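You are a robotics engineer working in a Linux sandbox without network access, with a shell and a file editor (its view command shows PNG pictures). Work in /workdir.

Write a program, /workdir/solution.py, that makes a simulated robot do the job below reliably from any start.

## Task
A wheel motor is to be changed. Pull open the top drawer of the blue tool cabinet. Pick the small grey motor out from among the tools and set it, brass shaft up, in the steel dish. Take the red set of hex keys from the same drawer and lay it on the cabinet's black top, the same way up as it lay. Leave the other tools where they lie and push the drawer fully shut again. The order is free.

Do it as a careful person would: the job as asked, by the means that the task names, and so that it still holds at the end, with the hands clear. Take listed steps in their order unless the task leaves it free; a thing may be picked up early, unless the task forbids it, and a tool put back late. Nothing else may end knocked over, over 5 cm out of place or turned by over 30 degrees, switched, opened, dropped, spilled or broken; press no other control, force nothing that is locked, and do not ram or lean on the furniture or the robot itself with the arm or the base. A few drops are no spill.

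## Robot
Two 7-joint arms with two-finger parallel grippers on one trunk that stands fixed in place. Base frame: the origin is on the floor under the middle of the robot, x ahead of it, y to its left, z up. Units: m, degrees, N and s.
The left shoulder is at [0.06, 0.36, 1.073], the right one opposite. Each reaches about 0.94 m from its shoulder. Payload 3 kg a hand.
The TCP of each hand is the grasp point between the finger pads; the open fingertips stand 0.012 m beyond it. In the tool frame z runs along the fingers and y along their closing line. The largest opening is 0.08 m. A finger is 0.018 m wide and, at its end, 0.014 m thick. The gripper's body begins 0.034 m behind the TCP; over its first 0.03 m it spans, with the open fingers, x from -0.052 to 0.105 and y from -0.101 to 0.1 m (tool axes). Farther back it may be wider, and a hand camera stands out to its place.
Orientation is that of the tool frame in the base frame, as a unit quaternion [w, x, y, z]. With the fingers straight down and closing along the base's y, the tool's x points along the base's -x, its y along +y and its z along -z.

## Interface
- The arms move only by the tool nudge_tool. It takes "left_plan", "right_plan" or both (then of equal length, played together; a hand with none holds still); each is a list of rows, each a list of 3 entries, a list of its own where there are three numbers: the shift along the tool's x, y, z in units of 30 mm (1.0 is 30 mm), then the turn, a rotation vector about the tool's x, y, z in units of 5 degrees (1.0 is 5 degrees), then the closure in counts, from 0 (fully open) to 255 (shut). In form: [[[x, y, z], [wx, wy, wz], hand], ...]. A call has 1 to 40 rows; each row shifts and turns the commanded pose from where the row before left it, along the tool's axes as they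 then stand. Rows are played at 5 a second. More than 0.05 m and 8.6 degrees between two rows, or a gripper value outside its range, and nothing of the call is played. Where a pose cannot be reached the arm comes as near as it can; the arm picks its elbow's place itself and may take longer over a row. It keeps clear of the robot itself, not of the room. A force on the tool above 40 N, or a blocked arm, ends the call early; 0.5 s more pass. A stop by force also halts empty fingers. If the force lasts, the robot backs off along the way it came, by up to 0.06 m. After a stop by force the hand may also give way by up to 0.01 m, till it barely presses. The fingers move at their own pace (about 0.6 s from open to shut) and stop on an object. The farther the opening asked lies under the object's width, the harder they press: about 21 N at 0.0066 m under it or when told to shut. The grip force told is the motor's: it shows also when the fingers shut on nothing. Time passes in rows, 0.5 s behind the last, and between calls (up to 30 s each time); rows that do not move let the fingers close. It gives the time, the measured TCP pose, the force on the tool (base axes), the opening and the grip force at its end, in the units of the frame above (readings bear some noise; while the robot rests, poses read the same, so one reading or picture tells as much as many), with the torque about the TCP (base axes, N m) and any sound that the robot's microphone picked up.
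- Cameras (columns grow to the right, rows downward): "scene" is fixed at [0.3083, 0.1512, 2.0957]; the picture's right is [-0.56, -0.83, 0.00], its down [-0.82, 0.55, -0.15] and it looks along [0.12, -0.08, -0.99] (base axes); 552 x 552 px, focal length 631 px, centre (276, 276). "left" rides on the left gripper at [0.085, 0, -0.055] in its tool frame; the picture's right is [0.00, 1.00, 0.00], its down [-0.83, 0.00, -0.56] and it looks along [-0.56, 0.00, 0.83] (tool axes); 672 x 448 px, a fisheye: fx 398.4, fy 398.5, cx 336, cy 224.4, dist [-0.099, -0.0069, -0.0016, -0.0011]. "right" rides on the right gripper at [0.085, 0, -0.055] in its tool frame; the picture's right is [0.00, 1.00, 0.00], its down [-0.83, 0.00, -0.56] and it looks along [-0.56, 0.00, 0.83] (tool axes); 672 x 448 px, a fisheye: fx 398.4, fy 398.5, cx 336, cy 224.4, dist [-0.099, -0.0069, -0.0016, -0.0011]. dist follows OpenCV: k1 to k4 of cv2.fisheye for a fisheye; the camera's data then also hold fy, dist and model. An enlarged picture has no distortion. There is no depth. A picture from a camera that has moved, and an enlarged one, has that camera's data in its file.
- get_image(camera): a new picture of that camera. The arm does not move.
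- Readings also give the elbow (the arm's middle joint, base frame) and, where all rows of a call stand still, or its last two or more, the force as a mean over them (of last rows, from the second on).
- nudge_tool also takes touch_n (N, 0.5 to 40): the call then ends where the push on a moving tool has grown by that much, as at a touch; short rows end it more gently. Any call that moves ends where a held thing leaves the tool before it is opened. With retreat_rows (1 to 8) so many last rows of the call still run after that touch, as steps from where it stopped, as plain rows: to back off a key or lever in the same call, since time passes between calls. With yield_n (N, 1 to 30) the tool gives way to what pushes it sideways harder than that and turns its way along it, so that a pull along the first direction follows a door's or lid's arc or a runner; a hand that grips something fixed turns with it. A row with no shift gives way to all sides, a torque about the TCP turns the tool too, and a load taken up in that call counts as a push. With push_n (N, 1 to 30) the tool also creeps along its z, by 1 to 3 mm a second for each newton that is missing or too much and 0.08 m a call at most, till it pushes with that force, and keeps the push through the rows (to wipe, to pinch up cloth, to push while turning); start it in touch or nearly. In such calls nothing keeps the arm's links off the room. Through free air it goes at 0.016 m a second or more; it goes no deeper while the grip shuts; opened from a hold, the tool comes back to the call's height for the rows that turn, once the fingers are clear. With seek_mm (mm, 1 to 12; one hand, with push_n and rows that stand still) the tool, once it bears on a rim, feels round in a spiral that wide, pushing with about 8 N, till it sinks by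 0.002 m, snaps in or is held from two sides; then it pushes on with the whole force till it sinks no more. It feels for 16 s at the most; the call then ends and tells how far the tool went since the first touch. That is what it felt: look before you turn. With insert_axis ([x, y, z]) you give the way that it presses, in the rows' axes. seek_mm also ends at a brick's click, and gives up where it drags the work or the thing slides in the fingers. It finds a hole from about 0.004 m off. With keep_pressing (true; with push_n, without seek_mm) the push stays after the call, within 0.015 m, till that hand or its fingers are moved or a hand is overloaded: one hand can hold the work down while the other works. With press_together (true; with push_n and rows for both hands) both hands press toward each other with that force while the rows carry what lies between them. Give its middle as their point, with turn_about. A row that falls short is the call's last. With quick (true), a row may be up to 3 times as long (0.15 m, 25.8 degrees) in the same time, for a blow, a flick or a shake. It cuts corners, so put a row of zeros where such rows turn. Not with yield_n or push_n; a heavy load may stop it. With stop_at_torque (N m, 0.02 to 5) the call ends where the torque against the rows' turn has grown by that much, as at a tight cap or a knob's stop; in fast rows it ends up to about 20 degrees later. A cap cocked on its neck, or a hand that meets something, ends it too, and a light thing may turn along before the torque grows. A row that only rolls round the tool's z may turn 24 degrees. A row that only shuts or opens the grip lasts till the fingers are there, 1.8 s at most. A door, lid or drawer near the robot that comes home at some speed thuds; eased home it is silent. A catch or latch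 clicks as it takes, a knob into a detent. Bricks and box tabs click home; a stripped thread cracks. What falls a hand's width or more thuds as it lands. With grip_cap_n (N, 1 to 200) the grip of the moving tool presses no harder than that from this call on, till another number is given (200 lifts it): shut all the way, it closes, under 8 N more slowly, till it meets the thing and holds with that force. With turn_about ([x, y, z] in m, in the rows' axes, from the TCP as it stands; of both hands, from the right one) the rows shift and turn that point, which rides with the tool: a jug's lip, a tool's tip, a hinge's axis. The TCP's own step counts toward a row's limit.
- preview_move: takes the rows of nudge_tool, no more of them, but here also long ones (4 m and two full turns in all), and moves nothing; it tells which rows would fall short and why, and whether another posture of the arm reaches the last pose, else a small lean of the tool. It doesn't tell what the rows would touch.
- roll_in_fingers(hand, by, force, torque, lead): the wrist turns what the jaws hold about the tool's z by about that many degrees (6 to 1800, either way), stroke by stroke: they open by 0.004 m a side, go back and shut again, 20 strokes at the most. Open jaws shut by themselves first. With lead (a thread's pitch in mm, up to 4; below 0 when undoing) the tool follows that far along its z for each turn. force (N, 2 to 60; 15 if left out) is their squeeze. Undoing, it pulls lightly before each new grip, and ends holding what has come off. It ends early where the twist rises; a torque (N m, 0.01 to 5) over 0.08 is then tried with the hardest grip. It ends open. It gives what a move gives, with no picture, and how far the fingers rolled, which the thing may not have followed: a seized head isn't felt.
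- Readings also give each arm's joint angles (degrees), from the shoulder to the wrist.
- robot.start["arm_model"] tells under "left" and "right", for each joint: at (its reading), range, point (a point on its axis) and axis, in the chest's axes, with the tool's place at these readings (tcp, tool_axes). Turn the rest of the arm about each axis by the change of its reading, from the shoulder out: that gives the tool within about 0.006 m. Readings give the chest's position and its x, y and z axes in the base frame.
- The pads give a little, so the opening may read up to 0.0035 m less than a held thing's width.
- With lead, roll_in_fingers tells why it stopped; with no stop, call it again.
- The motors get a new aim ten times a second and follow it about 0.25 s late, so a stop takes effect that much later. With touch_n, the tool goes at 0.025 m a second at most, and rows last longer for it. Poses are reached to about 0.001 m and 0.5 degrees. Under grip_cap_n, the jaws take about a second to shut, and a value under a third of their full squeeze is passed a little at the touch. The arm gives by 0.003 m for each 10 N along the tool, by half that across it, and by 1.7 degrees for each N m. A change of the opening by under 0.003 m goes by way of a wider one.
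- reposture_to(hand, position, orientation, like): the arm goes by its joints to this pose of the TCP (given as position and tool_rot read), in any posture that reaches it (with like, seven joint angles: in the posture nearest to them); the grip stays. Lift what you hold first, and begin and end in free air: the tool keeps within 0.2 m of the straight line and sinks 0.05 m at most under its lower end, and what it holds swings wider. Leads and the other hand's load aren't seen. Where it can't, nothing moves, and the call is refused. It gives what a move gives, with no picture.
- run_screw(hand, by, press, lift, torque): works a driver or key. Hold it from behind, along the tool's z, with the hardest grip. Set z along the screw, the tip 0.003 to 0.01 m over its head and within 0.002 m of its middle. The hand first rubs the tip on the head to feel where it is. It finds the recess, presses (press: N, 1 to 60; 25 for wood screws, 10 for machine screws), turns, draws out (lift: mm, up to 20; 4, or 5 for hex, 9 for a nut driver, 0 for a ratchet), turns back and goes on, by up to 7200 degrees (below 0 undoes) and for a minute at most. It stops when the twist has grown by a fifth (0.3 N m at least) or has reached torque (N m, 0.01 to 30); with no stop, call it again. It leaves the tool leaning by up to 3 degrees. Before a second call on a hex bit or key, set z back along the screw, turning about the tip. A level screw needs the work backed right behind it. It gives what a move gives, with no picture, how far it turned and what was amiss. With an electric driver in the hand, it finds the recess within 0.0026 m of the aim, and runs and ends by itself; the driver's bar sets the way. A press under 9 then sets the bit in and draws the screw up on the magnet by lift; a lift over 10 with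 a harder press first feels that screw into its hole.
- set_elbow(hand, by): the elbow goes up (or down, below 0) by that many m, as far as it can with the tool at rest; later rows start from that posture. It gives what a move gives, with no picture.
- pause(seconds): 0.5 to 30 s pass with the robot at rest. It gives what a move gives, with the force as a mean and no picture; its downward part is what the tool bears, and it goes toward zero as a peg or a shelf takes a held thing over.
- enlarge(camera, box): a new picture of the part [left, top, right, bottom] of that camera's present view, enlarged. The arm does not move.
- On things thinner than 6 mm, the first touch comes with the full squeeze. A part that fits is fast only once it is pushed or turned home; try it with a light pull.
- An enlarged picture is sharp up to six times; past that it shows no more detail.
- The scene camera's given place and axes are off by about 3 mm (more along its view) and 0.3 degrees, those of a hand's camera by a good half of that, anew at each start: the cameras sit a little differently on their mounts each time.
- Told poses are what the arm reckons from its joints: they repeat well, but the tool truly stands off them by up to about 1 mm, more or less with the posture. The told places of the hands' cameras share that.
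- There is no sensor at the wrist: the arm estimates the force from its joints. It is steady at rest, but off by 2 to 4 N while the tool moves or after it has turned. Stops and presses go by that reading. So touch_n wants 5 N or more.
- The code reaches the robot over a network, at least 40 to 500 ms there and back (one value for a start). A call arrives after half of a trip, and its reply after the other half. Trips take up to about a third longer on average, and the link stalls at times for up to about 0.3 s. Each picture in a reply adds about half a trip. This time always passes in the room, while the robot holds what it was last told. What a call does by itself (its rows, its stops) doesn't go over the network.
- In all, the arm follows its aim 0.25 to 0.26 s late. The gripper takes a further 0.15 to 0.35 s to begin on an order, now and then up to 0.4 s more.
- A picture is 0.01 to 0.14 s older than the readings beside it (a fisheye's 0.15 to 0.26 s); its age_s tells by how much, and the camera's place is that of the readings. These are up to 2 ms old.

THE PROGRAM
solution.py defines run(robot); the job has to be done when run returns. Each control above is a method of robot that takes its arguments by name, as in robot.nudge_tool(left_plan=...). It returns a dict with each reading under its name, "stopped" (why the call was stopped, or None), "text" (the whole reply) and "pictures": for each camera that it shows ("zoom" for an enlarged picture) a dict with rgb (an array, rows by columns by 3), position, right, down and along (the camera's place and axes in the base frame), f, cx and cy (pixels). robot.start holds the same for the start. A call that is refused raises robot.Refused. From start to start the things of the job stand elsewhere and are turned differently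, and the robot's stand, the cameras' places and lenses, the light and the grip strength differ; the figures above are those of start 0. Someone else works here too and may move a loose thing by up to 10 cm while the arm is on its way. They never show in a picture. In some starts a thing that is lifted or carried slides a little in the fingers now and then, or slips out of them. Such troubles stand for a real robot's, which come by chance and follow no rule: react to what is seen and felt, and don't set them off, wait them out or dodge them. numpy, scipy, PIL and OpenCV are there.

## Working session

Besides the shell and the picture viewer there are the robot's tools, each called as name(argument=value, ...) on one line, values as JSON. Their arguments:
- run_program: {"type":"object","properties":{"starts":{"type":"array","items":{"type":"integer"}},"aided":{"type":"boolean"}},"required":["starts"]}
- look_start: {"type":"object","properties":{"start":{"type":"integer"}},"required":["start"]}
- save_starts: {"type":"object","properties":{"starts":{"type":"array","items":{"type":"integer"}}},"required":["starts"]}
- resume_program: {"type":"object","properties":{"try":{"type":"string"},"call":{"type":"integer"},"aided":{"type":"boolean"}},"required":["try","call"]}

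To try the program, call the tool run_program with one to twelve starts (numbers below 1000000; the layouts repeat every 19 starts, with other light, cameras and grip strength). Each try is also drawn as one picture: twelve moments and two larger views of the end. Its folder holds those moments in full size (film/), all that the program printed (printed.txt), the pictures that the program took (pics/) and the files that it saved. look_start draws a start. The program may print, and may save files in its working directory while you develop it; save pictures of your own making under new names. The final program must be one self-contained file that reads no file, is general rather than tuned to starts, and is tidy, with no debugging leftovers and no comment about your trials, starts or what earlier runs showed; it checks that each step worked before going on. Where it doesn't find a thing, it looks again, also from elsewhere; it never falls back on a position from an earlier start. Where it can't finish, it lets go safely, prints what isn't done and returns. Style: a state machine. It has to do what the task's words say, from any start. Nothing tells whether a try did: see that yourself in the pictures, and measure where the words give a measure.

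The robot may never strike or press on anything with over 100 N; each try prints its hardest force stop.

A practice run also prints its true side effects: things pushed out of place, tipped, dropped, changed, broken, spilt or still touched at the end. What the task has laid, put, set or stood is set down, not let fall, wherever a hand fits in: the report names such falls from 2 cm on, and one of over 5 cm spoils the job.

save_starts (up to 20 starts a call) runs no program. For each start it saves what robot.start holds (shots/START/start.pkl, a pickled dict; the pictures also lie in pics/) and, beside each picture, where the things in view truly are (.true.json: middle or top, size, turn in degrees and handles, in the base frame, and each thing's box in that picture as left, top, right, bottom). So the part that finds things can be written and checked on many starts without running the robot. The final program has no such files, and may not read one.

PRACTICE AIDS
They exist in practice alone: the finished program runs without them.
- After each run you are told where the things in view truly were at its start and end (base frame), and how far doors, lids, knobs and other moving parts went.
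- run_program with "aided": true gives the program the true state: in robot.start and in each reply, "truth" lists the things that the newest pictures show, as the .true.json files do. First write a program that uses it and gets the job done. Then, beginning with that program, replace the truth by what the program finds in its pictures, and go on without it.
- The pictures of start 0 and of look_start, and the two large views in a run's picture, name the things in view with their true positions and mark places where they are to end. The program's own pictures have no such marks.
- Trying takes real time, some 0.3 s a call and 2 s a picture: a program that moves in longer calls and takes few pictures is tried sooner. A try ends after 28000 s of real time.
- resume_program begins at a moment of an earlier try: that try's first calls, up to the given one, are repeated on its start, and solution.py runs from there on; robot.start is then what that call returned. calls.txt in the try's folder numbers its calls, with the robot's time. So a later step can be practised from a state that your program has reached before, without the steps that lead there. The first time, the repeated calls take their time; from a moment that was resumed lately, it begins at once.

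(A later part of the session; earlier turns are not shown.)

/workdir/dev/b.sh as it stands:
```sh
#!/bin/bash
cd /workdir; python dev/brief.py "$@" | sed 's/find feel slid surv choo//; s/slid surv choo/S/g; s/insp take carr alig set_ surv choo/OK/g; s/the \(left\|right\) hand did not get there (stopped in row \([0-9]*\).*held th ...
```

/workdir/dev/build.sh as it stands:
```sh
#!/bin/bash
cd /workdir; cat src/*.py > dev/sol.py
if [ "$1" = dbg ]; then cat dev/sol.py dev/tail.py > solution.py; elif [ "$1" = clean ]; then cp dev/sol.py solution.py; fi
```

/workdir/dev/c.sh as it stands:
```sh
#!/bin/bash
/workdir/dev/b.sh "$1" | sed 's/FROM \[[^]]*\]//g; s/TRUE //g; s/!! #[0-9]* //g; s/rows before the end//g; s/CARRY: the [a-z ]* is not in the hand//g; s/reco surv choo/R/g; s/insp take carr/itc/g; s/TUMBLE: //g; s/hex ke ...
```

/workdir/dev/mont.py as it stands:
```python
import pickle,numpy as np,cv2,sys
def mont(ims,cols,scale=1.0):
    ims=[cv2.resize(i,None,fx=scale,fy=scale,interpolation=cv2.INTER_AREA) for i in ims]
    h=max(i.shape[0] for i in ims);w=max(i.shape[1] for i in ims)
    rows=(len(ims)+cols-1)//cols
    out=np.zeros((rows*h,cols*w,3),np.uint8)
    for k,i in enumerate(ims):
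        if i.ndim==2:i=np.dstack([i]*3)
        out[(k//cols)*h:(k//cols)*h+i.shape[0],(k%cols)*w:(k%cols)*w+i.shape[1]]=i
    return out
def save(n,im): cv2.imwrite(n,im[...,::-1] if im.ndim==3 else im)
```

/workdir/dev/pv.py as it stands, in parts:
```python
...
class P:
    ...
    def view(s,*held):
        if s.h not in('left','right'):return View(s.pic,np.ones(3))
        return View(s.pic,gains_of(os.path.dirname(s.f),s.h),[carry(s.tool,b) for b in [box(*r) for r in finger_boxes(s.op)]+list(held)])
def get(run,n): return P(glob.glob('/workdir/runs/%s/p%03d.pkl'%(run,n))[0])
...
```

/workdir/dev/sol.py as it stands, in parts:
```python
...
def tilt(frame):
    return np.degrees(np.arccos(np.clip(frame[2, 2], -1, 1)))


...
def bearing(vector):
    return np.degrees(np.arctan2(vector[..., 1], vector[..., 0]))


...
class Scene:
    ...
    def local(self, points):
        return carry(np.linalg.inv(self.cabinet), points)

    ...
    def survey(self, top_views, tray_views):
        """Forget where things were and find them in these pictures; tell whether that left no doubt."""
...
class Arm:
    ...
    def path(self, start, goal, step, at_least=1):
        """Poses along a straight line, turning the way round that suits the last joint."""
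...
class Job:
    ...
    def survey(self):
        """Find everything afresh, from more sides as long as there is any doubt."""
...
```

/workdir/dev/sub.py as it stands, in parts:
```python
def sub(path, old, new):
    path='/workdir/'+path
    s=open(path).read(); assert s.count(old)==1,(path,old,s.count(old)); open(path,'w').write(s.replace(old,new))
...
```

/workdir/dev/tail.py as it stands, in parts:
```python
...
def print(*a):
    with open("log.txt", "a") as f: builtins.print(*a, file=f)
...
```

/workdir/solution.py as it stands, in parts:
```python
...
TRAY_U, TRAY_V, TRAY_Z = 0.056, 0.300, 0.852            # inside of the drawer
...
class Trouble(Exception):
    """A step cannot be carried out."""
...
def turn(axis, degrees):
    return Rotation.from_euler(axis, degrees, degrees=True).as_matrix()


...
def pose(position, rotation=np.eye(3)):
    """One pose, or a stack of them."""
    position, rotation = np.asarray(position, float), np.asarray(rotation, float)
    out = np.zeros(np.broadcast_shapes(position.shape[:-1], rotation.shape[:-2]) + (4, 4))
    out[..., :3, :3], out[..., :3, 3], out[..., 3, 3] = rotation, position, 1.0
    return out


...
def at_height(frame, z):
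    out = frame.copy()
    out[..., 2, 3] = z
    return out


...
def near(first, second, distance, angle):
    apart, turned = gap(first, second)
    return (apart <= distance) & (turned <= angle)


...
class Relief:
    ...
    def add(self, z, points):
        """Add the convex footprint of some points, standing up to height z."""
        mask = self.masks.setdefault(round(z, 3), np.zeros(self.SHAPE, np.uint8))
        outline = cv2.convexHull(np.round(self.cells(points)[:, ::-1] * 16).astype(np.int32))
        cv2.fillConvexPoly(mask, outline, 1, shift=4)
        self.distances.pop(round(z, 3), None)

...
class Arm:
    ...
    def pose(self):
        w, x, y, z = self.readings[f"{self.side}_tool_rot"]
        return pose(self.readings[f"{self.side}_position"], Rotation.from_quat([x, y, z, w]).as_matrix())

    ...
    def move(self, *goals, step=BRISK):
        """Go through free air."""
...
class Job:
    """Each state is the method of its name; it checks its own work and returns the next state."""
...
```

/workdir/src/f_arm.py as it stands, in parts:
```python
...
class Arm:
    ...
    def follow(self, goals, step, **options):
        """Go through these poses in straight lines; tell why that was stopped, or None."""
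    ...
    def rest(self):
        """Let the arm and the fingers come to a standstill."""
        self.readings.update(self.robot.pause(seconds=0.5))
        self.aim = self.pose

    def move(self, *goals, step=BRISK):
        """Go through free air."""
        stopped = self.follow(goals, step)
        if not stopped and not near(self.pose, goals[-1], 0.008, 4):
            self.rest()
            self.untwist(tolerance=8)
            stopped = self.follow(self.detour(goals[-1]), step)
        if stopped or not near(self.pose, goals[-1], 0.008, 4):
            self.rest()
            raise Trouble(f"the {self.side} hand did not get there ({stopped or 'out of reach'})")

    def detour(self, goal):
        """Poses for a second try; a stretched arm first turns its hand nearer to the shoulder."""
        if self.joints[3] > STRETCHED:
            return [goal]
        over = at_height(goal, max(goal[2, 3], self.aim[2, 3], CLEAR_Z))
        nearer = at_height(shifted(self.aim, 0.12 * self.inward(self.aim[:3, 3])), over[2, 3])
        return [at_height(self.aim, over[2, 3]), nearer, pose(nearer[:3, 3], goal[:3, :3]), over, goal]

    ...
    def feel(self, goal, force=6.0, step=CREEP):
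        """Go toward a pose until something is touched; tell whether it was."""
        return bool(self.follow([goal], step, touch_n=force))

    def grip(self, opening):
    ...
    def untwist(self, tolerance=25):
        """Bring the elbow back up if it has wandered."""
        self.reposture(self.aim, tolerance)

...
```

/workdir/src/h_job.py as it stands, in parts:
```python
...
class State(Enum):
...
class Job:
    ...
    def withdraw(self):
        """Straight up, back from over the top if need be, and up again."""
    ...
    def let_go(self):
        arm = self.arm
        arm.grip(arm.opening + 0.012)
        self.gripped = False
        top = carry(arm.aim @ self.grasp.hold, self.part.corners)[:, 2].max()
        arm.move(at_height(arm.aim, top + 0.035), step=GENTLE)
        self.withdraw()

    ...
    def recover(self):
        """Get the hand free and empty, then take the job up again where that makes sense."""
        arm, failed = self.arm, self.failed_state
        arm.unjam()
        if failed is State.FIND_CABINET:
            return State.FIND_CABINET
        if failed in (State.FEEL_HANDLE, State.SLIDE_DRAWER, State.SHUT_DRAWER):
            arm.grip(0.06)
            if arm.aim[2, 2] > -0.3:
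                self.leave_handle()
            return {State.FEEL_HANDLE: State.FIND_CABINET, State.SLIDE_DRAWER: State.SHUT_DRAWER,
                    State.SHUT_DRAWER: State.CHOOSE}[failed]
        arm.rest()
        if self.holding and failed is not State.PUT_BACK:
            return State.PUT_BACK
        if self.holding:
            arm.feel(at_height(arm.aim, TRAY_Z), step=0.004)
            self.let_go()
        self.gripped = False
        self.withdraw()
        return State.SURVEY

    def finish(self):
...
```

```bash
cd /workdir && cat dev/scenes.py | head -50; cat dev/pv.py; grep -n "get_image\|== " runs/034_start21/log.txt | tail -24 | cut -c1-60 | tr '\n' ' '
```

```text
import sys,glob,pickle,os;sys.path.insert(0,'/workdir/dev')
from pv import *
SH={s.name:s for s in (MOTOR,KEYS,TAPE,PLIERS,DISH)}
def build():
    done={}
    for d in sorted(glob.glob('/workdir/runs/02[27]_start*')):
        k=int(d.split('start')[1])%19
        if k in done: continue
        ps=[P(f) for f in sorted(glob.glob(d+'/p0*.pkl'))[1:4]]
        sc=ps[2].scene; sc.survey([ps[2].view()],[p.view() for p in ps[:2]])
        done[k]=(d,sc.cabinet,sc.travel,{s.name:f for s,f in sc.poses.items()},sc.others)
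    pickle.dump(done,open('/workdir/dev/scenes.pkl','wb'))
def load(k):
    d,cab,tr,poses,others=pickle.load(open('/workdir/dev/scenes.pkl','rb'))[k]
    sc=Scene(cab);sc.travel=tr;sc.poses={SH[n]:f for n,f in poses.items()};sc.others=others;sc.ways_up[KEYS]=UP
    r=dict(start_of(d));return sc,[Arm(None,r,s) for s in('right','left')]
def moved(sc,part,rng,lo=0.06,hi=0.10,anyyaw=False):
    rel=sc.relief(without=part);f0=sc.poses[part]
    pts=skin(*zip(part.corners.min(0),part.corners.max(0)),0.01)
    for _ in range(200):
        a=rng.uniform(0,6.283);f=shifted(f0,rng.uniform(lo,hi)*np.array([np.cos(a),np.sin(a),0]))
        if anyyaw: f=f@pose([0,0,0],turn('z',rng.uniform(0,360)))
        p=carry(f,pts)
        if sc.tray.inset(p).min()>0.002 and rel.clearance(p[None],TRAY_Z+0.002,PANEL_Z)[0]>0.002: return f
if __name__=='__main__': build()
import sys,pickle,glob;sys.path.insert(0,'/workdir/dev')
import sol;from sol import *
from mont import *
np.set_printoptions(precision=3,suppress=True,linewidth=200)
import os,functools
@functools.lru_cache(None)
def start_of(d):
    return pickle.load(open(d+'/start.pkl' if os.path.exists(d+'/start.pkl') else '/workdir/shots/%s/start.pkl'%d.split('start')[1],'rb'))
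@functools.lru_cache(None)
def gains_of(d,h): return colour_gains(start_of(d)['pictures'][h])
NAMES = {"dish": "weighing dish", "motor": "spare wheel motor", "hex key set": "hex key set", "tape measure": "tape measure"}
class P:
    def __init__(s,f):
        s.f=f;r=pickle.load(open(f,'rb'));(s.h,s.pic),=r['pictures'].items();s.T=dict(r['known']);s.T.update({t['name']:t for t in r.get('truth',[])});s.now={t['name'] for t in r.get('truth',[])};s.r=r['readings']
        if s.h in('left','right'):
            w,x,y,z=s.r[s.h+'_tool_rot'];s.tool=pose(s.r[s.h+'_position'],Rotation.from_quat([x,y,z,w]).as_matrix());s.op=s.r[s.h+'_opening'];s.holding=s.r[s.h+'_grip_force']>5 and s.op>0.02
        if 'top tool cabinet drawer' in s.T:
            d=s.T['top tool cabinet drawer'];s.scene=Scene(pose([d['handles'][0][0]+d['now'],d['handles'][0][1],0]));s.scene.travel=d['now']
    def view(s,*held):
        if s.h not in('left','right'):return View(s.pic,np.ones(3))
        return View(s.pic,gains_of(os.path.dirname(s.f),s.h),[carry(s.tool,b) for b in [box(*r) for r in finger_boxes(s.op)]+list(held)])
def get(run,n): return P(glob.glob('/workdir/runs/%s/p%03d.pkl'%(run,n))[0])
if __name__=='__main__':
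    ims=[]
    for a in sys.argv[1:]:
        run,ns=a.split(':')
        for n in ns.split(','): ims.append(get(run,int(n)).pic['rgb'])
    save('/workdir/dev/m.png',mont(ims,min(3,len(ims)),0.7 if len(ims)>2 else 1))
309:== take 311:    #291 get_image {'camera': 'right'} 317:== carry 321:== align 322:    #298 get_image {'camera': 'right'} 325:== set_down 334:== survey 336:    #308 get_image {'camera': 'right'} 338:    #311 get_image {'camera': 'right'} 340:    #314 get_image {'camera': 'right'} 342:    #317 get_image {'camera': 'right'} 344:    #320 get_image {'camera': 'right'} 346:    #323 get_image {'camera': 'right'} 348:    #326 get_image {'camera': 'right'} 350:    #329 get_image {'camera': 'right'} 352:    #332 get_image {'camera': 'right'} 355:== choose 357:== shut_drawer 371:== survey 373:    #346 get_image {'camera': 'right'} 375:    #349 get_image {'camera': 'right'} 377:    #352 get_image {'camera': 'right'} 380:== choose 382:== finish 
```

```bash
cd /workdir && cat > dev/t34.py <<'E'
import sys;sys.path.insert(0,'/workdir/dev')
from pv import *
import time
run='034_start21'
ps=[get(run,n) for n in (308,311,314,317,320,323,326,329,332)]
sc=ps[2].scene; sc.survey([p.view() for p in ps[2::3]],[p.view() for i,p in enumerate(ps) if i%3<2])
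pickle.dump((sc.cabinet,sc.travel,{s.name:f for s,f in sc.poses.items()},sc.others),open('dev/t34.pkl','wb'))
for s,f in sc.poses.items(): print(s.name, sc.local(f[:3,3]), bearing(f[:3,0]), tilt(f))
for z,b in sc.others: l=sc.local(b); print(z,l.min(0)[:2],l.max(0)[:2])
E
python dev/t34.py; python dev/pv.py 034_start21:308,311,317
```

```text
dish [0.125 0.004 0.994] 0.0 0.0
pliers [-0.078  0.183  0.858] -89.59771498459058 0.0
hex key set [ 0.028 -0.183  0.866] 146.52650231812223 180.0
motor [0.125 0.002 0.984] -60.85793661504135 8.537736462515939e-07
tape measure [-0.12  -0.101  0.885] 179.60670900380603 8.537736462515939e-07
1.29 [0.173 0.236] [0.461 0.308]
0.994 [ 0.311 -0.208] [ 0.329 -0.172]
0.994 [ 0.341 -0.229] [ 0.407 -0.181]
0.994 [ 0.359 -0.28 ] [ 0.392 -0.238]
0.994 [ 0.389 -0.304] [ 0.461 -0.253]
0.894 [-0.247  0.15 ] [-0.226  0.171]
0.894 [-0.193  0.147] [-0.163  0.279]
0.894 [-0.238  0.078] [-0.235  0.138]
0.894 [-0.178  0.063] [-0.175  0.078]
0.894 [-0.178  0.102] [-0.175  0.138]
0.894 [-0.067 -0.231] [-0.01  -0.069]
```

View /workdir/dev/m.png

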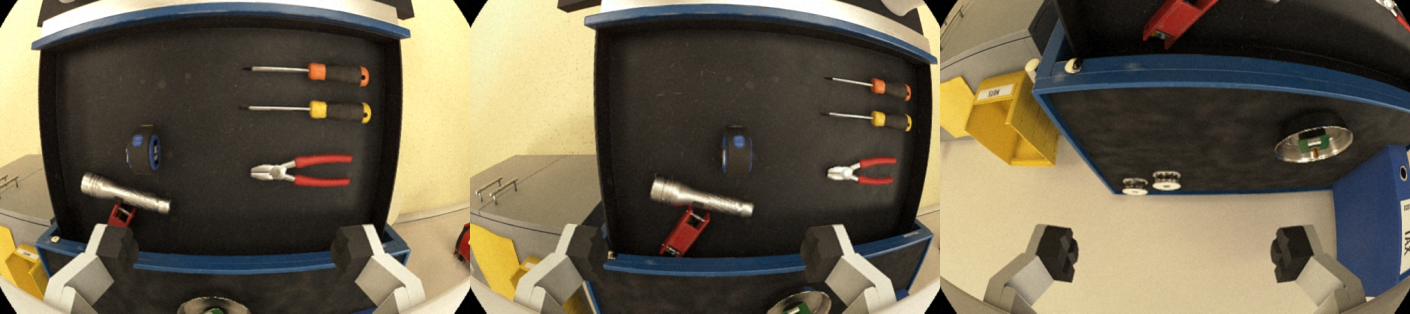

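```bash
cd /workdir && cat > dev/jam.py <<'E'

# ---- dev only: wind the wrist into its stop while carrying
_carry = Job.carry; JAMMED = set()
def carry_and_jam(job):
    if job.part in JAMMED: return _carry(job)
    JAMMED.add(job.part); arm = job.arm; sign = 1 if len(JAMMED) == 1 else -1
    arm.move(at_height(arm.aim, 1.03))
    print("TUMBLE: jam")
    start = arm.aim
    arm.move(*[pose(start[:3, 3], turn("z", sign * a) @ start[:3, :3]) for a in range(15, 400, 15)][:22])
    print("TUMBLE: no jam")
    return _carry(job)
Job.carry = carry_and_jam
E
dev/build.sh dbg && cat dev/jam.py >> solution.py
```

```text
(no output)
```

run_program(starts=[21,26], aided=true)

```text
start 21: the program ran to its end; ended at 752 s after 346 calls; force stops 0; side effects: none; picture: runs/035_start21/film.png
truly, at the start (base frame, m): top tool cabinet drawer middle [0.761, 0.0, 0.872], slid to 0.0 (shut 0.0, open 0.375); weigh dish top [0.724, 0.005, 0.971], turned 13.0 degrees; tool cabinet top top [0.86, 0.0, 0.96], turned -90.0 degrees; weighing dish middle [0.724, 0.005, 0.977], turned 13.0 degrees; ring binder middle [0.92, 0.28, 1.119], turned -90.0 degrees
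truly, at the end (base frame, m): top tool cabinet drawer middle [0.761, 0.0, 0.872], slid to -0.0 (shut 0.0, open 0.375); spare wheel motor middle [0.724, 0.003, 0.984], turned 165.0 degrees; weigh dish top [0.724, 0.005, 0.971], turned 13.0 degrees; hex key set middle [0.728, -0.242, 0.974], turned 165.0 degrees; tool cabinet top top [0.86, 0.0, 0.96], turned -90.0 degrees
truly, parts that move: top tool cabinet drawer slides from 0 (shut) to 375 (open) mm: 0 at the start, 0 to 360.5 on the way, -0 at the end; second tool cabinet drawer slides from 0 (shut) to 375 (open) mm: 0 at the start, 0 to 0 on the way, 0 at the end; third tool cabinet drawer slides from 0 (shut) to 375 (open) mm: 0 at the start, 0 to 0 on the way, 0 at the end; fourth tool cabinet drawer slides from 0 (shut) to 375 (open) mm: 0 at the start, 0 to 0 on the way, 0 at the end; motor shaft turns from 0 (shut) to 360 (open) degrees: 0 at the start, -0.1 to 0 on the way, 0 at the end

start 26: the program ran to its end; ended at 497 s after 242 calls; force stops 0; side effects: none; picture: runs/035_start26/film.png
truly, at the start (base frame, m): top tool cabinet drawer middle [0.761, 0.0, 0.872], slid to 0.0 (shut 0.0, open 0.375); weigh dish top [0.743, 0.023, 0.971], turned -105.0 degrees; tool cabinet top top [0.86, 0.0, 0.96], turned -90.0 degrees; weighing dish middle [0.743, 0.023, 0.977], turned -105.0 degrees; ring binder middle [0.92, 0.28, 1.119], turned -90.0 degrees
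truly, at the end (base frame, m): top tool cabinet drawer middle [0.761, 0.0, 0.872], slid to -0.0 (shut 0.0, open 0.375); spare wheel motor middle [0.744, 0.023, 0.984], turned -150.0 degrees; weigh dish top [0.743, 0.023, 0.971], turned -105.0 degrees; hex key set middle [0.726, -0.241, 0.974], turned -165.0 degrees; tool cabinet top top [0.86, 0.0, 0.96], turned -90.0 degrees
truly, parts that move: top tool cabinet drawer slides from 0 (shut) to 375 (open) mm: 0 at the start, 0 to 359.8 on the way, -0 at the end; second tool cabinet drawer slides from 0 (shut) to 375 (open) mm: 0 at the start, 0 to 0 on the way, 0 at the end; third tool cabinet drawer slides from 0 (shut) to 375 (open) mm: 0 at the start, 0 to 0 on the way, 0 at the end; fourth tool cabinet drawer slides from 0 (shut) to 375 (open) mm: 0 at the start, 0 to 0 on the way, 0 at the end; motor shaft turns from 0 (shut) to 360 (open) degrees: -0 at the start, -0 to -0 on the way, -0 at the end
```

```bash
cd /workdir && dev/c.sh '035*' 1500; grep -n "TUMBLE: jam" -A34 runs/035_start21/log.txt | grep -v "NOTE\|TRUE\|get_image" | cut -c1-170 | head -50
```

```text
035_start21 insp take jam NOTE; short by 0.001 m NOTE; short by 0.001 m CARRY: the right hand did not get there (out of reach) reco put_ NOTE; short by 0.028 m NOTE; short by 0.002 m PUT_BACK: the right hand did not get there (out of reach) reco NOTE; short by 0.005 NOTE; short by 0.005 [#56 'thud'] #56 hex key [0.478, -0.184, 0.866] yaw 105.0 tilt 0 NOTE; short by 0.007 RECOVER: the right hand did not get there (out of reach) R itc #84 hex key [0.476, -0.184, 0.866] yaw 105.0 tilt 0 CARRY: slip row 8 R OK S insp take jam NOTE left hand out of reach, approached as far as the arm can: row 13 (row 13: the arm is stretched; short by 0.002 m and 4.0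 
035_start26 S insp take jam NOTE; short by 0.0 m NOTE; short by 0.001 m CARRY: the left hand did not get there (out of reach) reco put_ NOTE; short by 0.013 m NOTE; short by 0.003 m PUT_BACK: the left hand did not get there (out of reach) reco NOTE; short by 0.005 NOTE; short by 0.006 #83 spare w [0.513, -0.022, 0.865] yaw -149.0 tilt 0 NOTE; short by 0.007 m RECOVER: the left hand did not get there (out of reach) R OK S insp take #164 hex key [0.488, -0.167, 0.866] yaw -144.0 tilt 0 jam CARRY: slip row 1 R itc #188 
52:TUMBLE: jam
53-    #43 98s nudge r n22 [0.4717, -0.1876, 1.0297] ypr -105 -0 -0 F [-1.9, 0.8, -2.7] op 0.036 40.5 J [89, -32, -62, 139, -32, 61, -208]  
55-    #44 100s nudge r n22 [0.4707, -0.1861, 1.0293] ypr -75 0 0 F [-0.5, -0.1, -1.4] op 0.036 40.3 J [123, -99, -64, 134, -78, 114, -208]  
57-    #46 102s nudge r n17 [0.4703, -0.1857, 1.0299] ypr -74 0 0 F [0.4, 0.3, -2.6] op 0.036 41.7 J [123, -99, -64, 134, -78, 114, -209]  
59-CARRY: the right hand did not get there (out of reach)
60-== recover
61-== put_back
62-    #49 105s nudge r n32 [0.4815, -0.186, 1.0551] ypr -75 0 0 F [0.7, -0.8, -4.0] op 0.036 41.1 J [126, -99, -60, 130, -78, 118, -209]  
65-    #51 108s nudge r n21 [0.48, -0.185, 1.0552] ypr -75 -0 -0 F [-1.1, 0.7, -4.0] op 0.036 40.9 J [126, -99, -61, 129, -77, 118, -208]  
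67-PUT_BACK: the right hand did not get there (out of reach)
68-== recover
69-    #54 112s nudge r n26 T6 [0.4788, -0.1838, 1.0195] ypr -75 -0 -0 F [0.6, -0.8, -0.3] op 0.036 41.1 J [124, -99, -65, 132, -80, 114, -209]  
72-    #55 116s nudge r n25 T6 [0.477, -0.1819, 0.9763] ypr -75 0 -0 F [-0.5, 1.4, -1.6] op 0.036 41.2 J [120, -99, -72, 136, -83, 110, -209]  
75-    #56 117s nudge r n1 [0.477, -0.1819, 0.9763] ypr -75 0 -0 F [-1.6, 0.5, -0.2] op 0.0479 0.1 J [120, -99, -72, 136, -83, 110, -209]  [('heard', 'thud')]
77-    #57 119s nudge r n8 [0.4771, -0.182, 1.0207] ypr -75 0 -0 F [-1.9, 0.7, -0.8] op 0.0479 0.1 J [121, -93, -67, 133, -76, 109, -209]  
78-    #59 124s nudge r n21 [0.4766, -0.1822, 0.9621] ypr -76 0 -0 F [1.1, 0.5, -0.4] op 0.0479 0.1 J [119, -100, -74, 136, -85, 108, -209]  
80-RECOVER: the right hand did not get there (out of reach)
81-== recover
82-    #62 128s nudge r n8 [0.476, -0.182, 1.1498] ypr -76 0 -0 F [-0.3, -0.3, -0.9] op 0.0479 0.1 J [127, -83, -55, 120, -64, 116, -209]  
83-    #63 136s repos r n0 [0.4766, -0.1816, 1.15] ypr -76 0 -0 F [0.7, 7.7, 0.0] op 0.0479 0.0 J [24, -19, -1, 127, -1, 72, 100]  
84-== survey
85-    #65 140s nudge r n10 [0.4468, 0.0349, 1.201] ypr -0 -20 0 F [1.9, 4.5, -0.5] op 0.0798 0.0 J [37, 9, 4, 87, 13, 100, 41]  
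--
209:TUMBLE: jam
210-    #162 354s nudge l n22 [0.4919, -0.2441, 1.0279] ypr -68 -10 -8 F [4.5, -1.4, -0.1] op 0.0444 40.1 J [47, 60, 18, 30, -9, 102, -12]  
213-    #163 356s nudge l n22 [0.4904, -0.2429, 1.0284] ypr -76 -10 -8 F [3.2, -0.9, -0.7] op 0.0444 40.1 J [49, 64, 17, 24, -11, 106, -20]  
215-    #165 358s nudge l n26 [0.4899, -0.2415, 1.0363] ypr -76 -9 -8 F [3.3, 0.1, -0.4] op 0.0444 40.1 J [49, 62, 17, 25, -11, 106, -20]  
218-CARRY: the left hand did not get there (out of reach)
219-== recover
220-== put_back
221-    #168 361s nudge l n24 [0.4885, -0.2396, 1.045] ypr -76 -9 -8 F [2.1, -0.4, -0.4] op 0.0444 40.2 J [49, 61, 17, 25, -11, 106, -19]  
224-    #170 369s nudge l n22 [0.4921, -0.245, 1.0141] ypr 25 -10 -8 F [-0.2, 0.0, -2.1] op 0.0444 38.7 J [48, 36, 6, 78, 9, 62, 73]  
226-    #171 374s nudge l n21 T6 [0.4919, -0.2448, 0.9409] ypr 25 -10 -8 F [0.5, -1.2, 0.6] op 0.0441 38.1 J [49, 40, 4, 82, 11, 54, 71]  
228-    #172 378s nudge l n20 T6 [0.4922, -0.2455, 0.8815] ypr 25 -10 -8 F [1.3, 0.7, -0.9] op 0.0441 38.2 J [49, 44, 4, 82, 11, 48, 70] STOP stopped in row 20 (left hand
230-    #173 381s nudge l n1 [0.4921, -0.2444, 0.8826] ypr 25 -10 -8 F [0.3, 0.9, -1.0] op 0.0563 0.0 J [49, 44, 4, 83, 11, 48, 70]  
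232-    #174 383s nudge l n8 [0.4915, -0.2442, 0.9298] ypr 25 -10 -8 F [0.9, 1.1, -0.2] op 0.0563 0.0 J [49, 40, 4, 82, 11, 53, 71]  
233-    #175 385s nudge l n9 [0.4914, -0.244, 1.1506] ypr 25 -10 -8 F [-0.2, 2.1, -0.7] op 0.0563 0.0 J [49, 34, 5, 60, 9, 81, 76]  
234-== survey
235-    #176 387s nudge l n6 [0.4466, -0.0421, 1.2004] ypr -0 -20 -1 F [1.2, 0.8, -0.2] op 0.0801 0.1 J [36, 9, 6, 86, 12, 99, 42]  
237-    #179 390s nudge l n5 [0.4484, 0.1356, 1.2003] ypr -0 -20 -0 F [0.2, 0.2, -0.5] op 0.0801 0.1 J [27, -8, -1, 107, 8, 99, 26]  
239-    #182 394s nudge l n5 [0.5681, 0.0553, 1.2505] ypr 0 15 0 F [0.3, 1.8, 0.2] op 0.0801 0.0 J [29, -2, 4, 98, -8, 72, 35]  
241-  seen: dish [ 3. -1.] 0 t0/0 | hex  [ 4. -2.] 0 t0/0 | moto [ 3. -1.] -1 t0/0 | tape [1. 1.] 1 t0/1 cpu 7.7
242-  cabinet err [-0.5 -4.5] yaw -0.21 travel 0.2400 0.2392
243-== choose
```

```bash
cd /workdir && python - <<'E'
import sys; sys.path.insert(0,'dev')
from sub import *
sub('src/f_arm.py', '''        if not stopped and not near(self.pose, goals[-1], 0.008, 4):
            self.rest()
            self.untwist(tolerance=8)
            stopped = self.follow(self.detour(goals[-1]), step)
        if stopped or not near(self.pose, goals[-1], 0.008, 4):
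            self.rest()
            raise Trouble(f"the {self.side} hand did not get there ({stopped or 'out of reach'})")
''', '''        if not stopped and not self.is_at(goals[-1]):
            self.rest()
            self.untwist(tolerance=8)
            stopped = self.follow(self.detour(goals[-1]), step)
        self.check_arrival(goals[-1], stopped)

    def is_at(self, goal):
        return near(self.pose, goal, 0.008, 4)

    def check_arrival(self, goal, stopped=None):
        if stopped or not self.is_at(goal):
            self.rest()
            raise Trouble(f"the {self.side} hand did not get there ({stopped or 'out of reach'})")
''')
sub('src/f_arm.py', '''        return bool(self.follow([goal], step, touch_n=force))
''', '''        touched = bool(self.follow([goal], step, touch_n=force))
        if not touched:
            self.check_arrival(goal)
        return touched
''')
sub('src/h_job.py', '''        if self.holding and failed is not State.PUT_BACK:
            return State.PUT_BACK
        if self.holding:
            arm.feel(at_height(arm.aim, TRAY_Z), step=0.004)
            self.let_go()
        self.gripped = False
        self.withdraw()
        return State.SURVEY
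''', '''        self.gripped = self.holding
        if failed is State.PUT_BACK or not self.holding:
            self.withdraw()
        return State.PUT_BACK if self.holding else State.SURVEY
''')
E
dev/build.sh dbg && cat dev/jam.py >> solution.py
```

```text
(no output)
```

run_program(starts=[21,26], aided=true)

```text
start 21: the program ran to its end; ended at 497 s after 212 calls; force stops 0; side effects: none; picture: runs/036_start21/film.png
truly, at the start (base frame, m): top tool cabinet drawer middle [0.761, 0.0, 0.872], slid to 0.0 (shut 0.0, open 0.375); weigh dish top [0.724, 0.005, 0.971], turned 13.0 degrees; tool cabinet top top [0.86, 0.0, 0.96], turned -90.0 degrees; weighing dish middle [0.724, 0.005, 0.977], turned 13.0 degrees; ring binder middle [0.92, 0.28, 1.119], turned -90.0 degrees
truly, at the end (base frame, m): top tool cabinet drawer middle [0.761, 0.0, 0.872], slid to -0.0 (shut 0.0, open 0.375); spare wheel motor middle [0.724, 0.005, 0.984], turned 149.0 degrees; weigh dish top [0.724, 0.005, 0.971], turned 13.0 degrees; hex key set middle [0.729, -0.242, 0.974], turned -165.0 degrees; tool cabinet top top [0.86, 0.0, 0.96], turned -90.0 degrees
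truly, parts that move: top tool cabinet drawer slides from 0 (shut) to 375 (open) mm: 0 at the start, 0 to 360.4 on the way, -0 at the end; second tool cabinet drawer slides from 0 (shut) to 375 (open) mm: 0 at the start, 0 to 0 on the way, 0 at the end; third tool cabinet drawer slides from 0 (shut) to 375 (open) mm: 0 at the start, 0 to 0 on the way, 0 at the end; fourth tool cabinet drawer slides from 0 (shut) to 375 (open) mm: 0 at the start, 0 to 0 on the way, 0 at the end; motor shaft turns from 0 (shut) to 360 (open) degrees: 0 at the start, 0 to 0 on the way, 0 at the end

start 26: the program ran to its end; ended at 681 s after 320 calls; force stops 0; side effects: none; picture: runs/036_start26/film.png
truly, at the start (base frame, m): top tool cabinet drawer middle [0.761, 0.0, 0.872], slid to 0.0 (shut 0.0, open 0.375); weigh dish top [0.743, 0.023, 0.971], turned -105.0 degrees; tool cabinet top top [0.86, 0.0, 0.96], turned -90.0 degrees; weighing dish middle [0.743, 0.023, 0.977], turned -105.0 degrees; ring binder middle [0.92, 0.28, 1.119], turned -90.0 degrees
truly, at the end (base frame, m): top tool cabinet drawer middle [0.761, 0.0, 0.872], slid to -0.0 (shut 0.0, open 0.375); spare wheel motor middle [0.743, 0.024, 0.984], turned -105.0 degrees; weigh dish top [0.743, 0.023, 0.971], turned -105.0 degrees; hex key set middle [0.726, -0.242, 0.974], turned -165.0 degrees; tool cabinet top top [0.86, 0.0, 0.96], turned -90.0 degrees
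truly, parts that move: top tool cabinet drawer slides from 0 (shut) to 375 (open) mm: 0 at the start, 0 to 360.2 on the way, -0 at the end; second tool cabinet drawer slides from 0 (shut) to 375 (open) mm: 0 at the start, 0 to 0 on the way, 0 at the end; third tool cabinet drawer slides from 0 (shut) to 375 (open) mm: 0 at the start, 0 to 0 on the way, 0 at the end; fourth tool cabinet drawer slides from 0 (shut) to 375 (open) mm: 0 at the start, 0 to 0 on the way, 0 at the end; motor shaft turns from 0 (shut) to 360 (open) degrees: -0 at the start, -0 to -0 on the way, -0 at the end
```

```bash
cd /workdir && dev/c.sh '036*' 2500 | sed 's/NOTE; short by [0-9.]* m\?//g; s/the \(left\|right\) hand did not get there//g; s/  */ /g'; grep -c repos runs/036*/log.txt
```

```text
036_start21 insp take jam CARRY: (out of reach) reco put_ PUT_BACK: (out of reach) reco put_ surv choo OK S insp take jam NOTE NOTE CARRY: (out of reach) reco put_ NOTE NOTE PUT_BACK: (out of reach) reco put_ NOTE surv choo itc alig set_ surv choo END
036_start26 S insp take #69 spare w [0.442, -0.007, 0.865] yaw -126.0 tilt 0 CARRY: slip row 4 R S itc #118 spare w [0.596, 0.044, 0.865] yaw -92.0 tilt 0 CARRY: slip row 13 R S itc #162 spare w [0.471, 0.041, 0.865] yaw -101.0 tilt 0 CARRY: slip row 8 R OK S insp take #244 hex key [0.493, -0.158, 0.866] yaw -136.0 tilt 0 jam CARRY: slip row 1 R insp take #265 hex key [0.525, -0.237, 0.866] yaw -135.0 tilt 0 TAKE: the fingers did not close on the keys R OK END
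runs/036_start21/log.txt:8
runs/036_start26/log.txt:11
```

```bash
cd /workdir && dev/build.sh dbg && cat > dev/tidy.py <<'E'
import ast,re,collections
s=open('/workdir/dev/sol.py').read(); t=ast.parse(s)
words=collections.Counter(re.findall(r'[A-Za-z_]\w*',s))
names=set()
for n in ast.walk(t):
    if isinstance(n,(ast.FunctionDef,ast.ClassDef)): names.add(n.name)
    if isinstance(n,ast.Name) and isinstance(n.ctx,ast.Store): names.add(n.id)
    if isinstance(n,ast.Attribute) and isinstance(n.ctx,ast.Store): names.add(n.attr)
    if isinstance(n,ast.arg): names.add(n.arg)
    if isinstance(n,ast.alias): names.add(n.asname or n.name)
print('once:',[n for n in names if words[n]==1 and n.upper() not in words or (n.isupper() and words[n]==1)])
for f in ast.walk(t):
    if isinstance(f,ast.FunctionDef):
        st={n.id for n in ast.walk(f) if isinstance(n,ast.Name) and isinstance(n.ctx,ast.Store)}|{a.arg for a in f.args.args}
        ld={n.id for n in ast.walk(f) if isinstance(n,ast.Name) and isinstance(n.ctx,ast.Load)}
        if st-ld-{'_'}: print(f.name,'unused',st-ld-{'_'})
L=s.split('\n')
print('long',[i+1 for i,l in enumerate(L) if len(l)>120],'trail',[i+1 for i,l in enumerate(L) if l!=l.rstrip()])
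for i,l in enumerate(L):
    if re.match(r'(def |class |@|# ---)',l) and not L[i-1].startswith('@'):
        ok=(L[i-1]=='' and L[i-2]=='' and L[i-3]!='') or (L[i-1]=='' and L[i-2].startswith('# ---'))
        if not ok: print('blank',i+1,l)
print(len(L))
E
python dev/tidy.py; cp -r src dev/src_v3
```

```text
once: ['__post_init__']
park unused {'self'}
long [] trail []
1652
```

run_program(starts=[63,71,72,73,74,75,76,77,78,88], aided=true)

```text
start 63: the program ran to its end; ended at 299 s after 137 calls; force stops 0; side effects: none; picture: runs/037_start63/film.png
truly, at the start (base frame, m): top tool cabinet drawer middle [0.761, 0.0, 0.872], slid to 0.0 (shut 0.0, open 0.375); weigh dish top [0.848, 0.097, 0.971], turned 94.0 degrees; tool cabinet top top [0.86, 0.0, 0.96], turned -90.0 degrees; ring binder middle [0.92, 0.28, 1.119], turned -90.0 degrees; weighing dish middle [0.848, 0.097, 0.977], turned 94.0 degrees
truly, at the end (base frame, m): top tool cabinet drawer middle [0.761, 0.0, 0.872], slid to -0.0 (shut 0.0, open 0.375); spare wheel motor middle [0.848, 0.096, 0.984], turned 90.0 degrees; weigh dish top [0.848, 0.097, 0.971], turned 94.0 degrees; hex key set middle [0.732, -0.237, 0.974], turned -14.0 degrees; tool cabinet top top [0.86, 0.0, 0.96], turned -90.0 degrees
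truly, parts that move: top tool cabinet drawer slides from 0 (shut) to 375 (open) mm: 0 at the start, 0 to 359.9 on the way, -0 at the end; second tool cabinet drawer slides from 0 (shut) to 375 (open) mm: 0 at the start, 0 to 0 on the way, 0 at the end; third tool cabinet drawer slides from 0 (shut) to 375 (open) mm: 0 at the start, 0 to 0 on the way, 0 at the end; fourth tool cabinet drawer slides from 0 (shut) to 375 (open) mm: 0 at the start, 0 to 0 on the way, 0 at the end; motor shaft turns from 0 (shut) to 360 (open) degrees: 0 at the start, 0 to 0 on the way, 0 at the end

start 71: the program ran to its end; ended at 310 s after 132 calls; force stops 0; side effects: none; picture: runs/037_start71/film.png
truly, at the start (base frame, m): top tool cabinet drawer middle [0.761, 0.05, 0.872], slid to 0.0 (shut 0.0, open 0.375); weigh dish top [0.848, 0.007, 0.971], turned -74.0 degrees; tool cabinet top top [0.86, 0.05, 0.96], turned -90.0 degrees; weighing dish middle [0.848, 0.007, 0.977], turned -74.0 degrees; ring binder middle [0.92, 0.33, 1.119], turned -90.0 degrees
truly, at the end (base frame, m): top tool cabinet drawer middle [0.761, 0.05, 0.872], slid to -0.0 (shut 0.0, open 0.375); spare wheel motor middle [0.848, 0.005, 0.984], turned -15.0 degrees; weigh dish top [0.848, 0.007, 0.971], turned -74.0 degrees; hex key set middle [0.717, 0.14, 0.974], turned 165.0 degrees; tool cabinet top top [0.86, 0.05, 0.96], turned -90.0 degrees
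truly, parts that move: top tool cabinet drawer slides from 0 (shut) to 375 (open) mm: 0 at the start, 0 to 360.4 on the way, -0 at the end; second tool cabinet drawer slides from 0 (shut) to 375 (open) mm: 0 at the start, 0 to 0 on the way, 0 at the end; third tool cabinet drawer slides from 0 (shut) to 375 (open) mm: 0 at the start, 0 to 0 on the way, 0 at the end; fourth tool cabinet drawer slides from 0 (shut) to 375 (open) mm: 0 at the start, 0 to 0 on the way, 0 at the end; motor shaft turns from 0 (shut) to 360 (open) degrees: 0 at the start, 0 to 0 on the way, -0 at the end

start 72: the program ran to its end; ended at 310 s after 144 calls; force stops 0; side effects: none; picture: runs/037_start72/film.png
truly, at the start (base frame, m): top tool cabinet drawer middle [0.711, 0.0, 0.872], slid to 0.0 (shut 0.0, open 0.375); weigh dish top [0.679, 0.047, 0.971], turned 71.0 degrees; tool cabinet top top [0.81, 0.0, 0.96], turned -90.0 degrees; weighing dish middle [0.679, 0.047, 0.977], turned 71.0 degrees; ring binder middle [0.87, 0.28, 1.119], turned -90.0 degrees
truly, at the end (base frame, m): top tool cabinet drawer middle [0.711, 0.0, 0.872], slid to -0.0 (shut 0.0, open 0.375); spare wheel motor middle [0.679, 0.047, 0.984], turned 121.0 degrees; weigh dish top [0.679, 0.047, 0.971], turned 71.0 degrees; hex key set middle [0.687, -0.247, 0.974], turned -180.0 degrees; tool cabinet top top [0.81, 0.0, 0.96], turned -90.0 degrees
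truly, parts that move: top tool cabinet drawer slides from 0 (shut) to 375 (open) mm: 0 at the start, 0 to 359 on the way, -0 at the end; second tool cabinet drawer slides from 0 (shut) to 375 (open) mm: 0 at the start, 0 to 0 on the way, 0 at the end; third tool cabinet drawer slides from 0 (shut) to 375 (open) mm: 0 at the start, 0 to 0 on the way, 0 at the end; fourth tool cabinet drawer slides from 0 (shut) to 375 (open) mm: 0 at the start, 0 to 0 on the way, 0 at the end; motor shaft turns from 0 (shut) to 360 (open) degrees: -0 at the start, -0 to -0 on the way, 0 at the end

start 73: the program ran to its end; ended at 325 s after 153 calls; force stops 0; side effects: none; picture: runs/037_start73/film.png
truly, at the start (base frame, m): top tool cabinet drawer middle [0.761, 0.1, 0.872], slid to 0.0 (shut 0.0, open 0.375); weigh dish top [0.858, 0.125, 0.971], turned 101.0 degrees; tool cabinet top top [0.86, 0.1, 0.96], turned -90.0 degrees; solder reel middle [0.95, -0.1, 0.972], turned 180.0 degrees; weighing dish middle [0.858, 0.125, 0.977], turned 101.0 degrees
truly, at the end (base frame, m): top tool cabinet drawer middle [0.761, 0.1, 0.872], slid to -0.0 (shut 0.0, open 0.375); spare wheel motor middle [0.859, 0.121, 0.984], turned 90.0 degrees; weigh dish top [0.858, 0.125, 0.971], turned 101.0 degrees; hex key set middle [0.727, -0.147, 0.974], turned 15.0 degrees; tool cabinet top top [0.86, 0.1, 0.96], turned -90.0 degrees
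truly, parts that move: top tool cabinet drawer slides from 0 (shut) to 375 (open) mm: 0 at the start, 0 to 360.7 on the way, -0 at the end; second tool cabinet drawer slides from 0 (shut) to 375 (open) mm: 0 at the start, 0 to 0 on the way, 0 at the end; third tool cabinet drawer slides from 0 (shut) to 375 (open) mm: 0 at the start, 0 to 0 on the way, 0 at the end; fourth tool cabinet drawer slides from 0 (shut) to 375 (open) mm: 0 at the start, 0 to 0 on the way, 0 at the end; motor shaft turns from 0 (shut) to 360 (open) degrees: 0 at the start, 0 to 0 on the way, 0 at the end

start 74: the program ran to its end; ended at 333 s after 135 calls; force stops 0; side effects: none; picture: runs/037_start74/film.png
truly, at the start (base frame, m): top tool cabinet drawer middle [0.761, 0.1, 0.872], slid to 0.0 (shut 0.0, open 0.375); weigh dish top [0.72, 0.213, 0.971], turned 90.0 degrees; tool cabinet top top [0.86, 0.1, 0.96], turned -90.0 degrees; weighing dish middle [0.72, 0.213, 0.977], turned 90.0 degrees; solder reel middle [0.95, -0.1, 0.972], turned 180.0 degrees; solder reel middle [1.0, -0.17, 0.972], turned 180.0 degrees
truly, at the end (base frame, m): top tool cabinet drawer middle [0.761, 0.1, 0.872], slid to -0.0 (shut 0.0, open 0.375); spare wheel motor middle [0.718, 0.214, 0.984], turned 15.0 degrees; weigh dish top [0.72, 0.213, 0.971], turned 90.0 degrees; hex key set middle [0.728, -0.139, 0.974], turned -30.0 degrees; tool cabinet top top [0.86, 0.1, 0.96], turned -90.0 degrees
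truly, parts that move: top tool cabinet drawer slides from 0 (shut) to 375 (open) mm: 0 at the start, 0 to 359.7 on the way, -0 at the end; second tool cabinet drawer slides from 0 (shut) to 375 (open) mm: 0 at the start, 0 to 0 on the way, 0 at the end; third tool cabinet drawer slides from 0 (shut) to 375 (open) mm: 0 at the start, 0 to 0 on the way, 0 at the end; fourth tool cabinet drawer slides from 0 (shut) to 375 (open) mm: 0 at the start, 0 to 0 on the way, 0 at the end; motor shaft turns from 0 (shut) to 360 (open) degrees: 0 at the start, 0 to 0 on the way, 0 at the end

start 75: the program ran to its end; ended at 315 s after 130 calls; force stops 0; side effects: none; picture: runs/037_start75/film.png
truly, at the start (base frame, m): top tool cabinet drawer middle [0.711, 0.2, 0.872], slid to 0.0 (shut 0.0, open 0.375); weigh dish top [0.776, 0.182, 0.971], turned -9.0 degrees; tool cabinet top top [0.81, 0.2, 0.96], turned -90.0 degrees; solder reel middle [0.9, 0.0, 0.972], turned 180.0 degrees; weighing dish middle [0.776, 0.182, 0.977], turned -9.0 degrees; ring binder middle [0.87, 0.48, 1.119], turned -90.0 degrees
truly, at the end (base frame, m): top tool cabinet drawer middle [0.711, 0.2, 0.872], slid to -0.0 (shut 0.0, open 0.375); spare wheel motor middle [0.775, 0.182, 0.984], turned -107.0 degrees; weigh dish top [0.776, 0.182, 0.971], turned -9.0 degrees; hex key set middle [0.68, -0.043, 0.974], turned -15.0 degrees; tool cabinet top top [0.81, 0.2, 0.96], turned -90.0 degrees
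truly, parts that move: top tool cabinet drawer slides from 0 (shut) to 375 (open) mm: 0 at the start, 0 to 359.8 on the way, -0 at the end; second tool cabinet drawer slides from 0 (shut) to 375 (open) mm: 0 at the start, 0 to 0 on the way, 0 at the end; third tool cabinet drawer slides from 0 (shut) to 375 (open) mm: 0 at the start, 0 to 0 on the way, 0 at the end; fourth tool cabinet drawer slides from 0 (shut) to 375 (open) mm: 0 at the start, 0 to 0 on the way, 0 at the end; motor shaft turns from 0 (shut) to 360 (open) degrees: -0 at the start, -0 to -0 on the way, 0 at the end

start 76: the program ran to its end; ended at 500 s after 223 calls; force stops 0; side effects: none; picture: runs/037_start76/film.png
truly, at the start (base frame, m): top tool cabinet drawer middle [0.761, 0.1, 0.872], slid to 0.0 (shut 0.0, open 0.375); weigh dish top [0.755, 0.209, 0.971], turned -173.0 degrees; tool cabinet top top [0.86, 0.1, 0.96], turned -90.0 degrees; weighing dish middle [0.755, 0.209, 0.977], turned -173.0 degrees; ring binder middle [0.92, 0.38, 1.119], turned -90.0 degrees; solder reel middle [0.95, -0.1, 0.972], turned 180.0 degrees
truly, at the end (base frame, m): top tool cabinet drawer middle [0.761, 0.1, 0.872], slid to -0.0 (shut 0.0, open 0.375); spare wheel motor middle [0.755, 0.209, 0.984], turned -74.0 degrees; weigh dish top [0.755, 0.209, 0.971], turned -173.0 degrees; hex key set middle [0.725, -0.146, 0.974], turned 135.0 degrees; tool cabinet top top [0.86, 0.1, 0.96], turned -90.0 degrees
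truly, parts that move: top tool cabinet drawer slides from 0 (shut) to 375 (open) mm: 0 at the start, 0 to 360.9 on the way, -0 at the end; second tool cabinet drawer slides from 0 (shut) to 375 (open) mm: 0 at the start, 0 to 0 on the way, 0 at the end; third tool cabinet drawer slides from 0 (shut) to 375 (open) mm: 0 at the start, 0 to 0 on the way, 0 at the end; fourth tool cabinet drawer slides from 0 (shut) to 375 (open) mm: 0 at the start, 0 to 0 on the way, 0 at the end; motor shaft turns from 0 (shut) to 360 (open) degrees: 0 at the start, 0 to 0 on the way, -0 at the end

start 77: the program ran to its end; ended at 339 s after 155 calls; force stops 0; side effects: none; picture: runs/037_start77/film.png
truly, at the start (base frame, m): top tool cabinet drawer middle [0.761, 0.0, 0.872], slid to 0.0 (shut 0.0, open 0.375); weigh dish top [0.787, -0.025, 0.971], turned -159.0 degrees; tool cabinet top top [0.86, 0.0, 0.96], turned -90.0 degrees; weighing dish middle [0.787, -0.025, 0.977], turned -159.0 degrees; solder reel middle [0.95, -0.2, 0.972], turned 180.0 degrees
truly, at the end (base frame, m): top tool cabinet drawer middle [0.761, 0.0, 0.872], slid to -0.0 (shut 0.0, open 0.375); spare wheel motor middle [0.786, -0.023, 0.984], turned -45.0 degrees; weigh dish top [0.787, -0.025, 0.971], turned -159.0 degrees; hex key set middle [0.729, -0.241, 0.974], turned 165.0 degrees; tool cabinet top top [0.86, 0.0, 0.96], turned -90.0 degrees
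truly, parts that move: top tool cabinet drawer slides from 0 (shut) to 375 (open) mm: 0 at the start, 0 to 360.8 on the way, -0 at the end; second tool cabinet drawer slides from 0 (shut) to 375 (open) mm: 0 at the start, 0 to 0 on the way, 0 at the end; third tool cabinet drawer slides from 0 (shut) to 375 (open) mm: 0 at the start, 0 to 0 on the way, 0 at the end; fourth tool cabinet drawer slides from 0 (shut) to 375 (open) mm: 0 at the start, 0 to 0 on the way, 0 at the end; motor shaft turns from 0 (shut) to 360 (open) degrees: 0 at the start, 0 to 0 on the way, 0 at the end

start 78: the program ran to its end; ended at 448 s after 178 calls; force stops 0; side effects: none; picture: runs/037_start78/film.png
truly, at the start (base frame, m): top tool cabinet drawer middle [0.761, 0.0, 0.872], slid to 0.0 (shut 0.0, open 0.375); weigh dish top [0.724, 0.005, 0.971], turned 13.0 degrees; tool cabinet top top [0.86, 0.0, 0.96], turned -90.0 degrees; ring binder middle [0.92, 0.28, 1.119], turned -90.0 degrees; weighing dish middle [0.724, 0.005, 0.977], turned 13.0 degrees
truly, at the end (base frame, m): top tool cabinet drawer middle [0.761, 0.0, 0.872], slid to -0.0 (shut 0.0, open 0.375); spare wheel motor middle [0.723, 0.006, 0.984], turned 120.0 degrees; weigh dish top [0.724, 0.005, 0.971], turned 13.0 degrees; hex key set middle [0.729, -0.237, 0.974], turned -15.0 degrees; tool cabinet top top [0.86, 0.0, 0.96], turned -90.0 degrees
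truly, parts that move: top tool cabinet drawer slides from 0 (shut) to 375 (open) mm: 0 at the start, 0 to 360.3 on the way, -0 at the end; second tool cabinet drawer slides from 0 (shut) to 375 (open) mm: 0 at the start, 0 to 0 on the way, 0 at the end; third tool cabinet drawer slides from 0 (shut) to 375 (open) mm: 0 at the start, 0 to 0 on the way, 0 at the end; fourth tool cabinet drawer slides from 0 (shut) to 375 (open) mm: 0 at the start, 0 to 0 on the way, 0 at the end; motor shaft turns from 0 (shut) to 360 (open) degrees: -0 at the start, -0 to 0.6 on the way, 0.6 at the end

start 88: the program ran to its end; ended at 319 s after 135 calls; force stops 0; side effects: none; picture: runs/037_start88/film.png
truly, at the start (base frame, m): top tool cabinet drawer middle [0.761, 0.05, 0.872], slid to 0.0 (shut 0.0, open 0.375); weigh dish top [0.71, 0.115, 0.971], turned 111.0 degrees; tool cabinet top top [0.86, 0.05, 0.96], turned -90.0 degrees; weighing dish middle [0.71, 0.115, 0.977], turned 111.0 degrees
truly, at the end (base frame, m): top tool cabinet drawer middle [0.761, 0.05, 0.872], slid to -0.0 (shut 0.0, open 0.375); spare wheel motor middle [0.712, 0.115, 0.984], turned -14.0 degrees; weigh dish top [0.71, 0.115, 0.971], turned 111.0 degrees; hex key set middle [0.729, -0.192, 0.974], turned -15.0 degrees; tool cabinet top top [0.86, 0.05, 0.96], turned -90.0 degrees
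truly, parts that move: top tool cabinet drawer slides from 0 (shut) to 375 (open) mm: 0 at the start, 0 to 361.2 on the way, -0 at the end; second tool cabinet drawer slides from 0 (shut) to 375 (open) mm: 0 at the start, 0 to 0 on the way, 0 at the end; third tool cabinet drawer slides from 0 (shut) to 375 (open) mm: 0 at the start, 0 to 0 on the way, 0 at the end; fourth tool cabinet drawer slides from 0 (shut) to 375 (open) mm: 0 at the start, 0 to 0 on the way, 0 at the end; motor shaft turns from 0 (shut) to 360 (open) degrees: -0 at the start, -0 to -0 on the way, -0 at the end
```

```bash
cd /workdir; dev/c.sh '037*' 900
```

```text
037_start63 itc alig set_ alig set_ surv choo S OK END
037_start71 S OK OK END
037_start72 S itc CARRY: slip row 2 R OK OK END
037_start73 S OK S OK END
037_start74 S OK OK END
037_start75 OK slid surv #71 spare w [0.393, 0.016, 0.865] yaw 151.0 tilt 0 choo OK END
037_start76 S itc #69 spare w [0.481, 0.032, 0.865] yaw -85.0 tilt 0 CARRY: slip row 8 R itc #92 spare w [0.481, 0.031, 0.865] yaw -84.0 tilt 0 CARRY: slip row 8 R itc #115 spare w [0.476, 0.029, 0.865] yaw -79.0 tilt 0 CARRY: slip row 8 R insp take #135 spare w [0.52, 0.085, 0.865] yaw -78.0 tilt 0 TAKE: the fingers did not close on the motor R OK OK END
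037_start77 S itc #63 hex key [0.498, -0.132, 0.866] yaw 155.0 tilt 0 CARRY: slip row 7 R OK OK END
037_start78 itc #42 hex key [0.472, -0.188, 0.866] yaw -86.0 tilt 0 CARRY: slip row 7 R itc #65 hex key [0.479, -0.196, 0.866] yaw -18.0 tilt 0 CARRY: slip row 17 R OK S OK END
037_start88 S OK OK END
```

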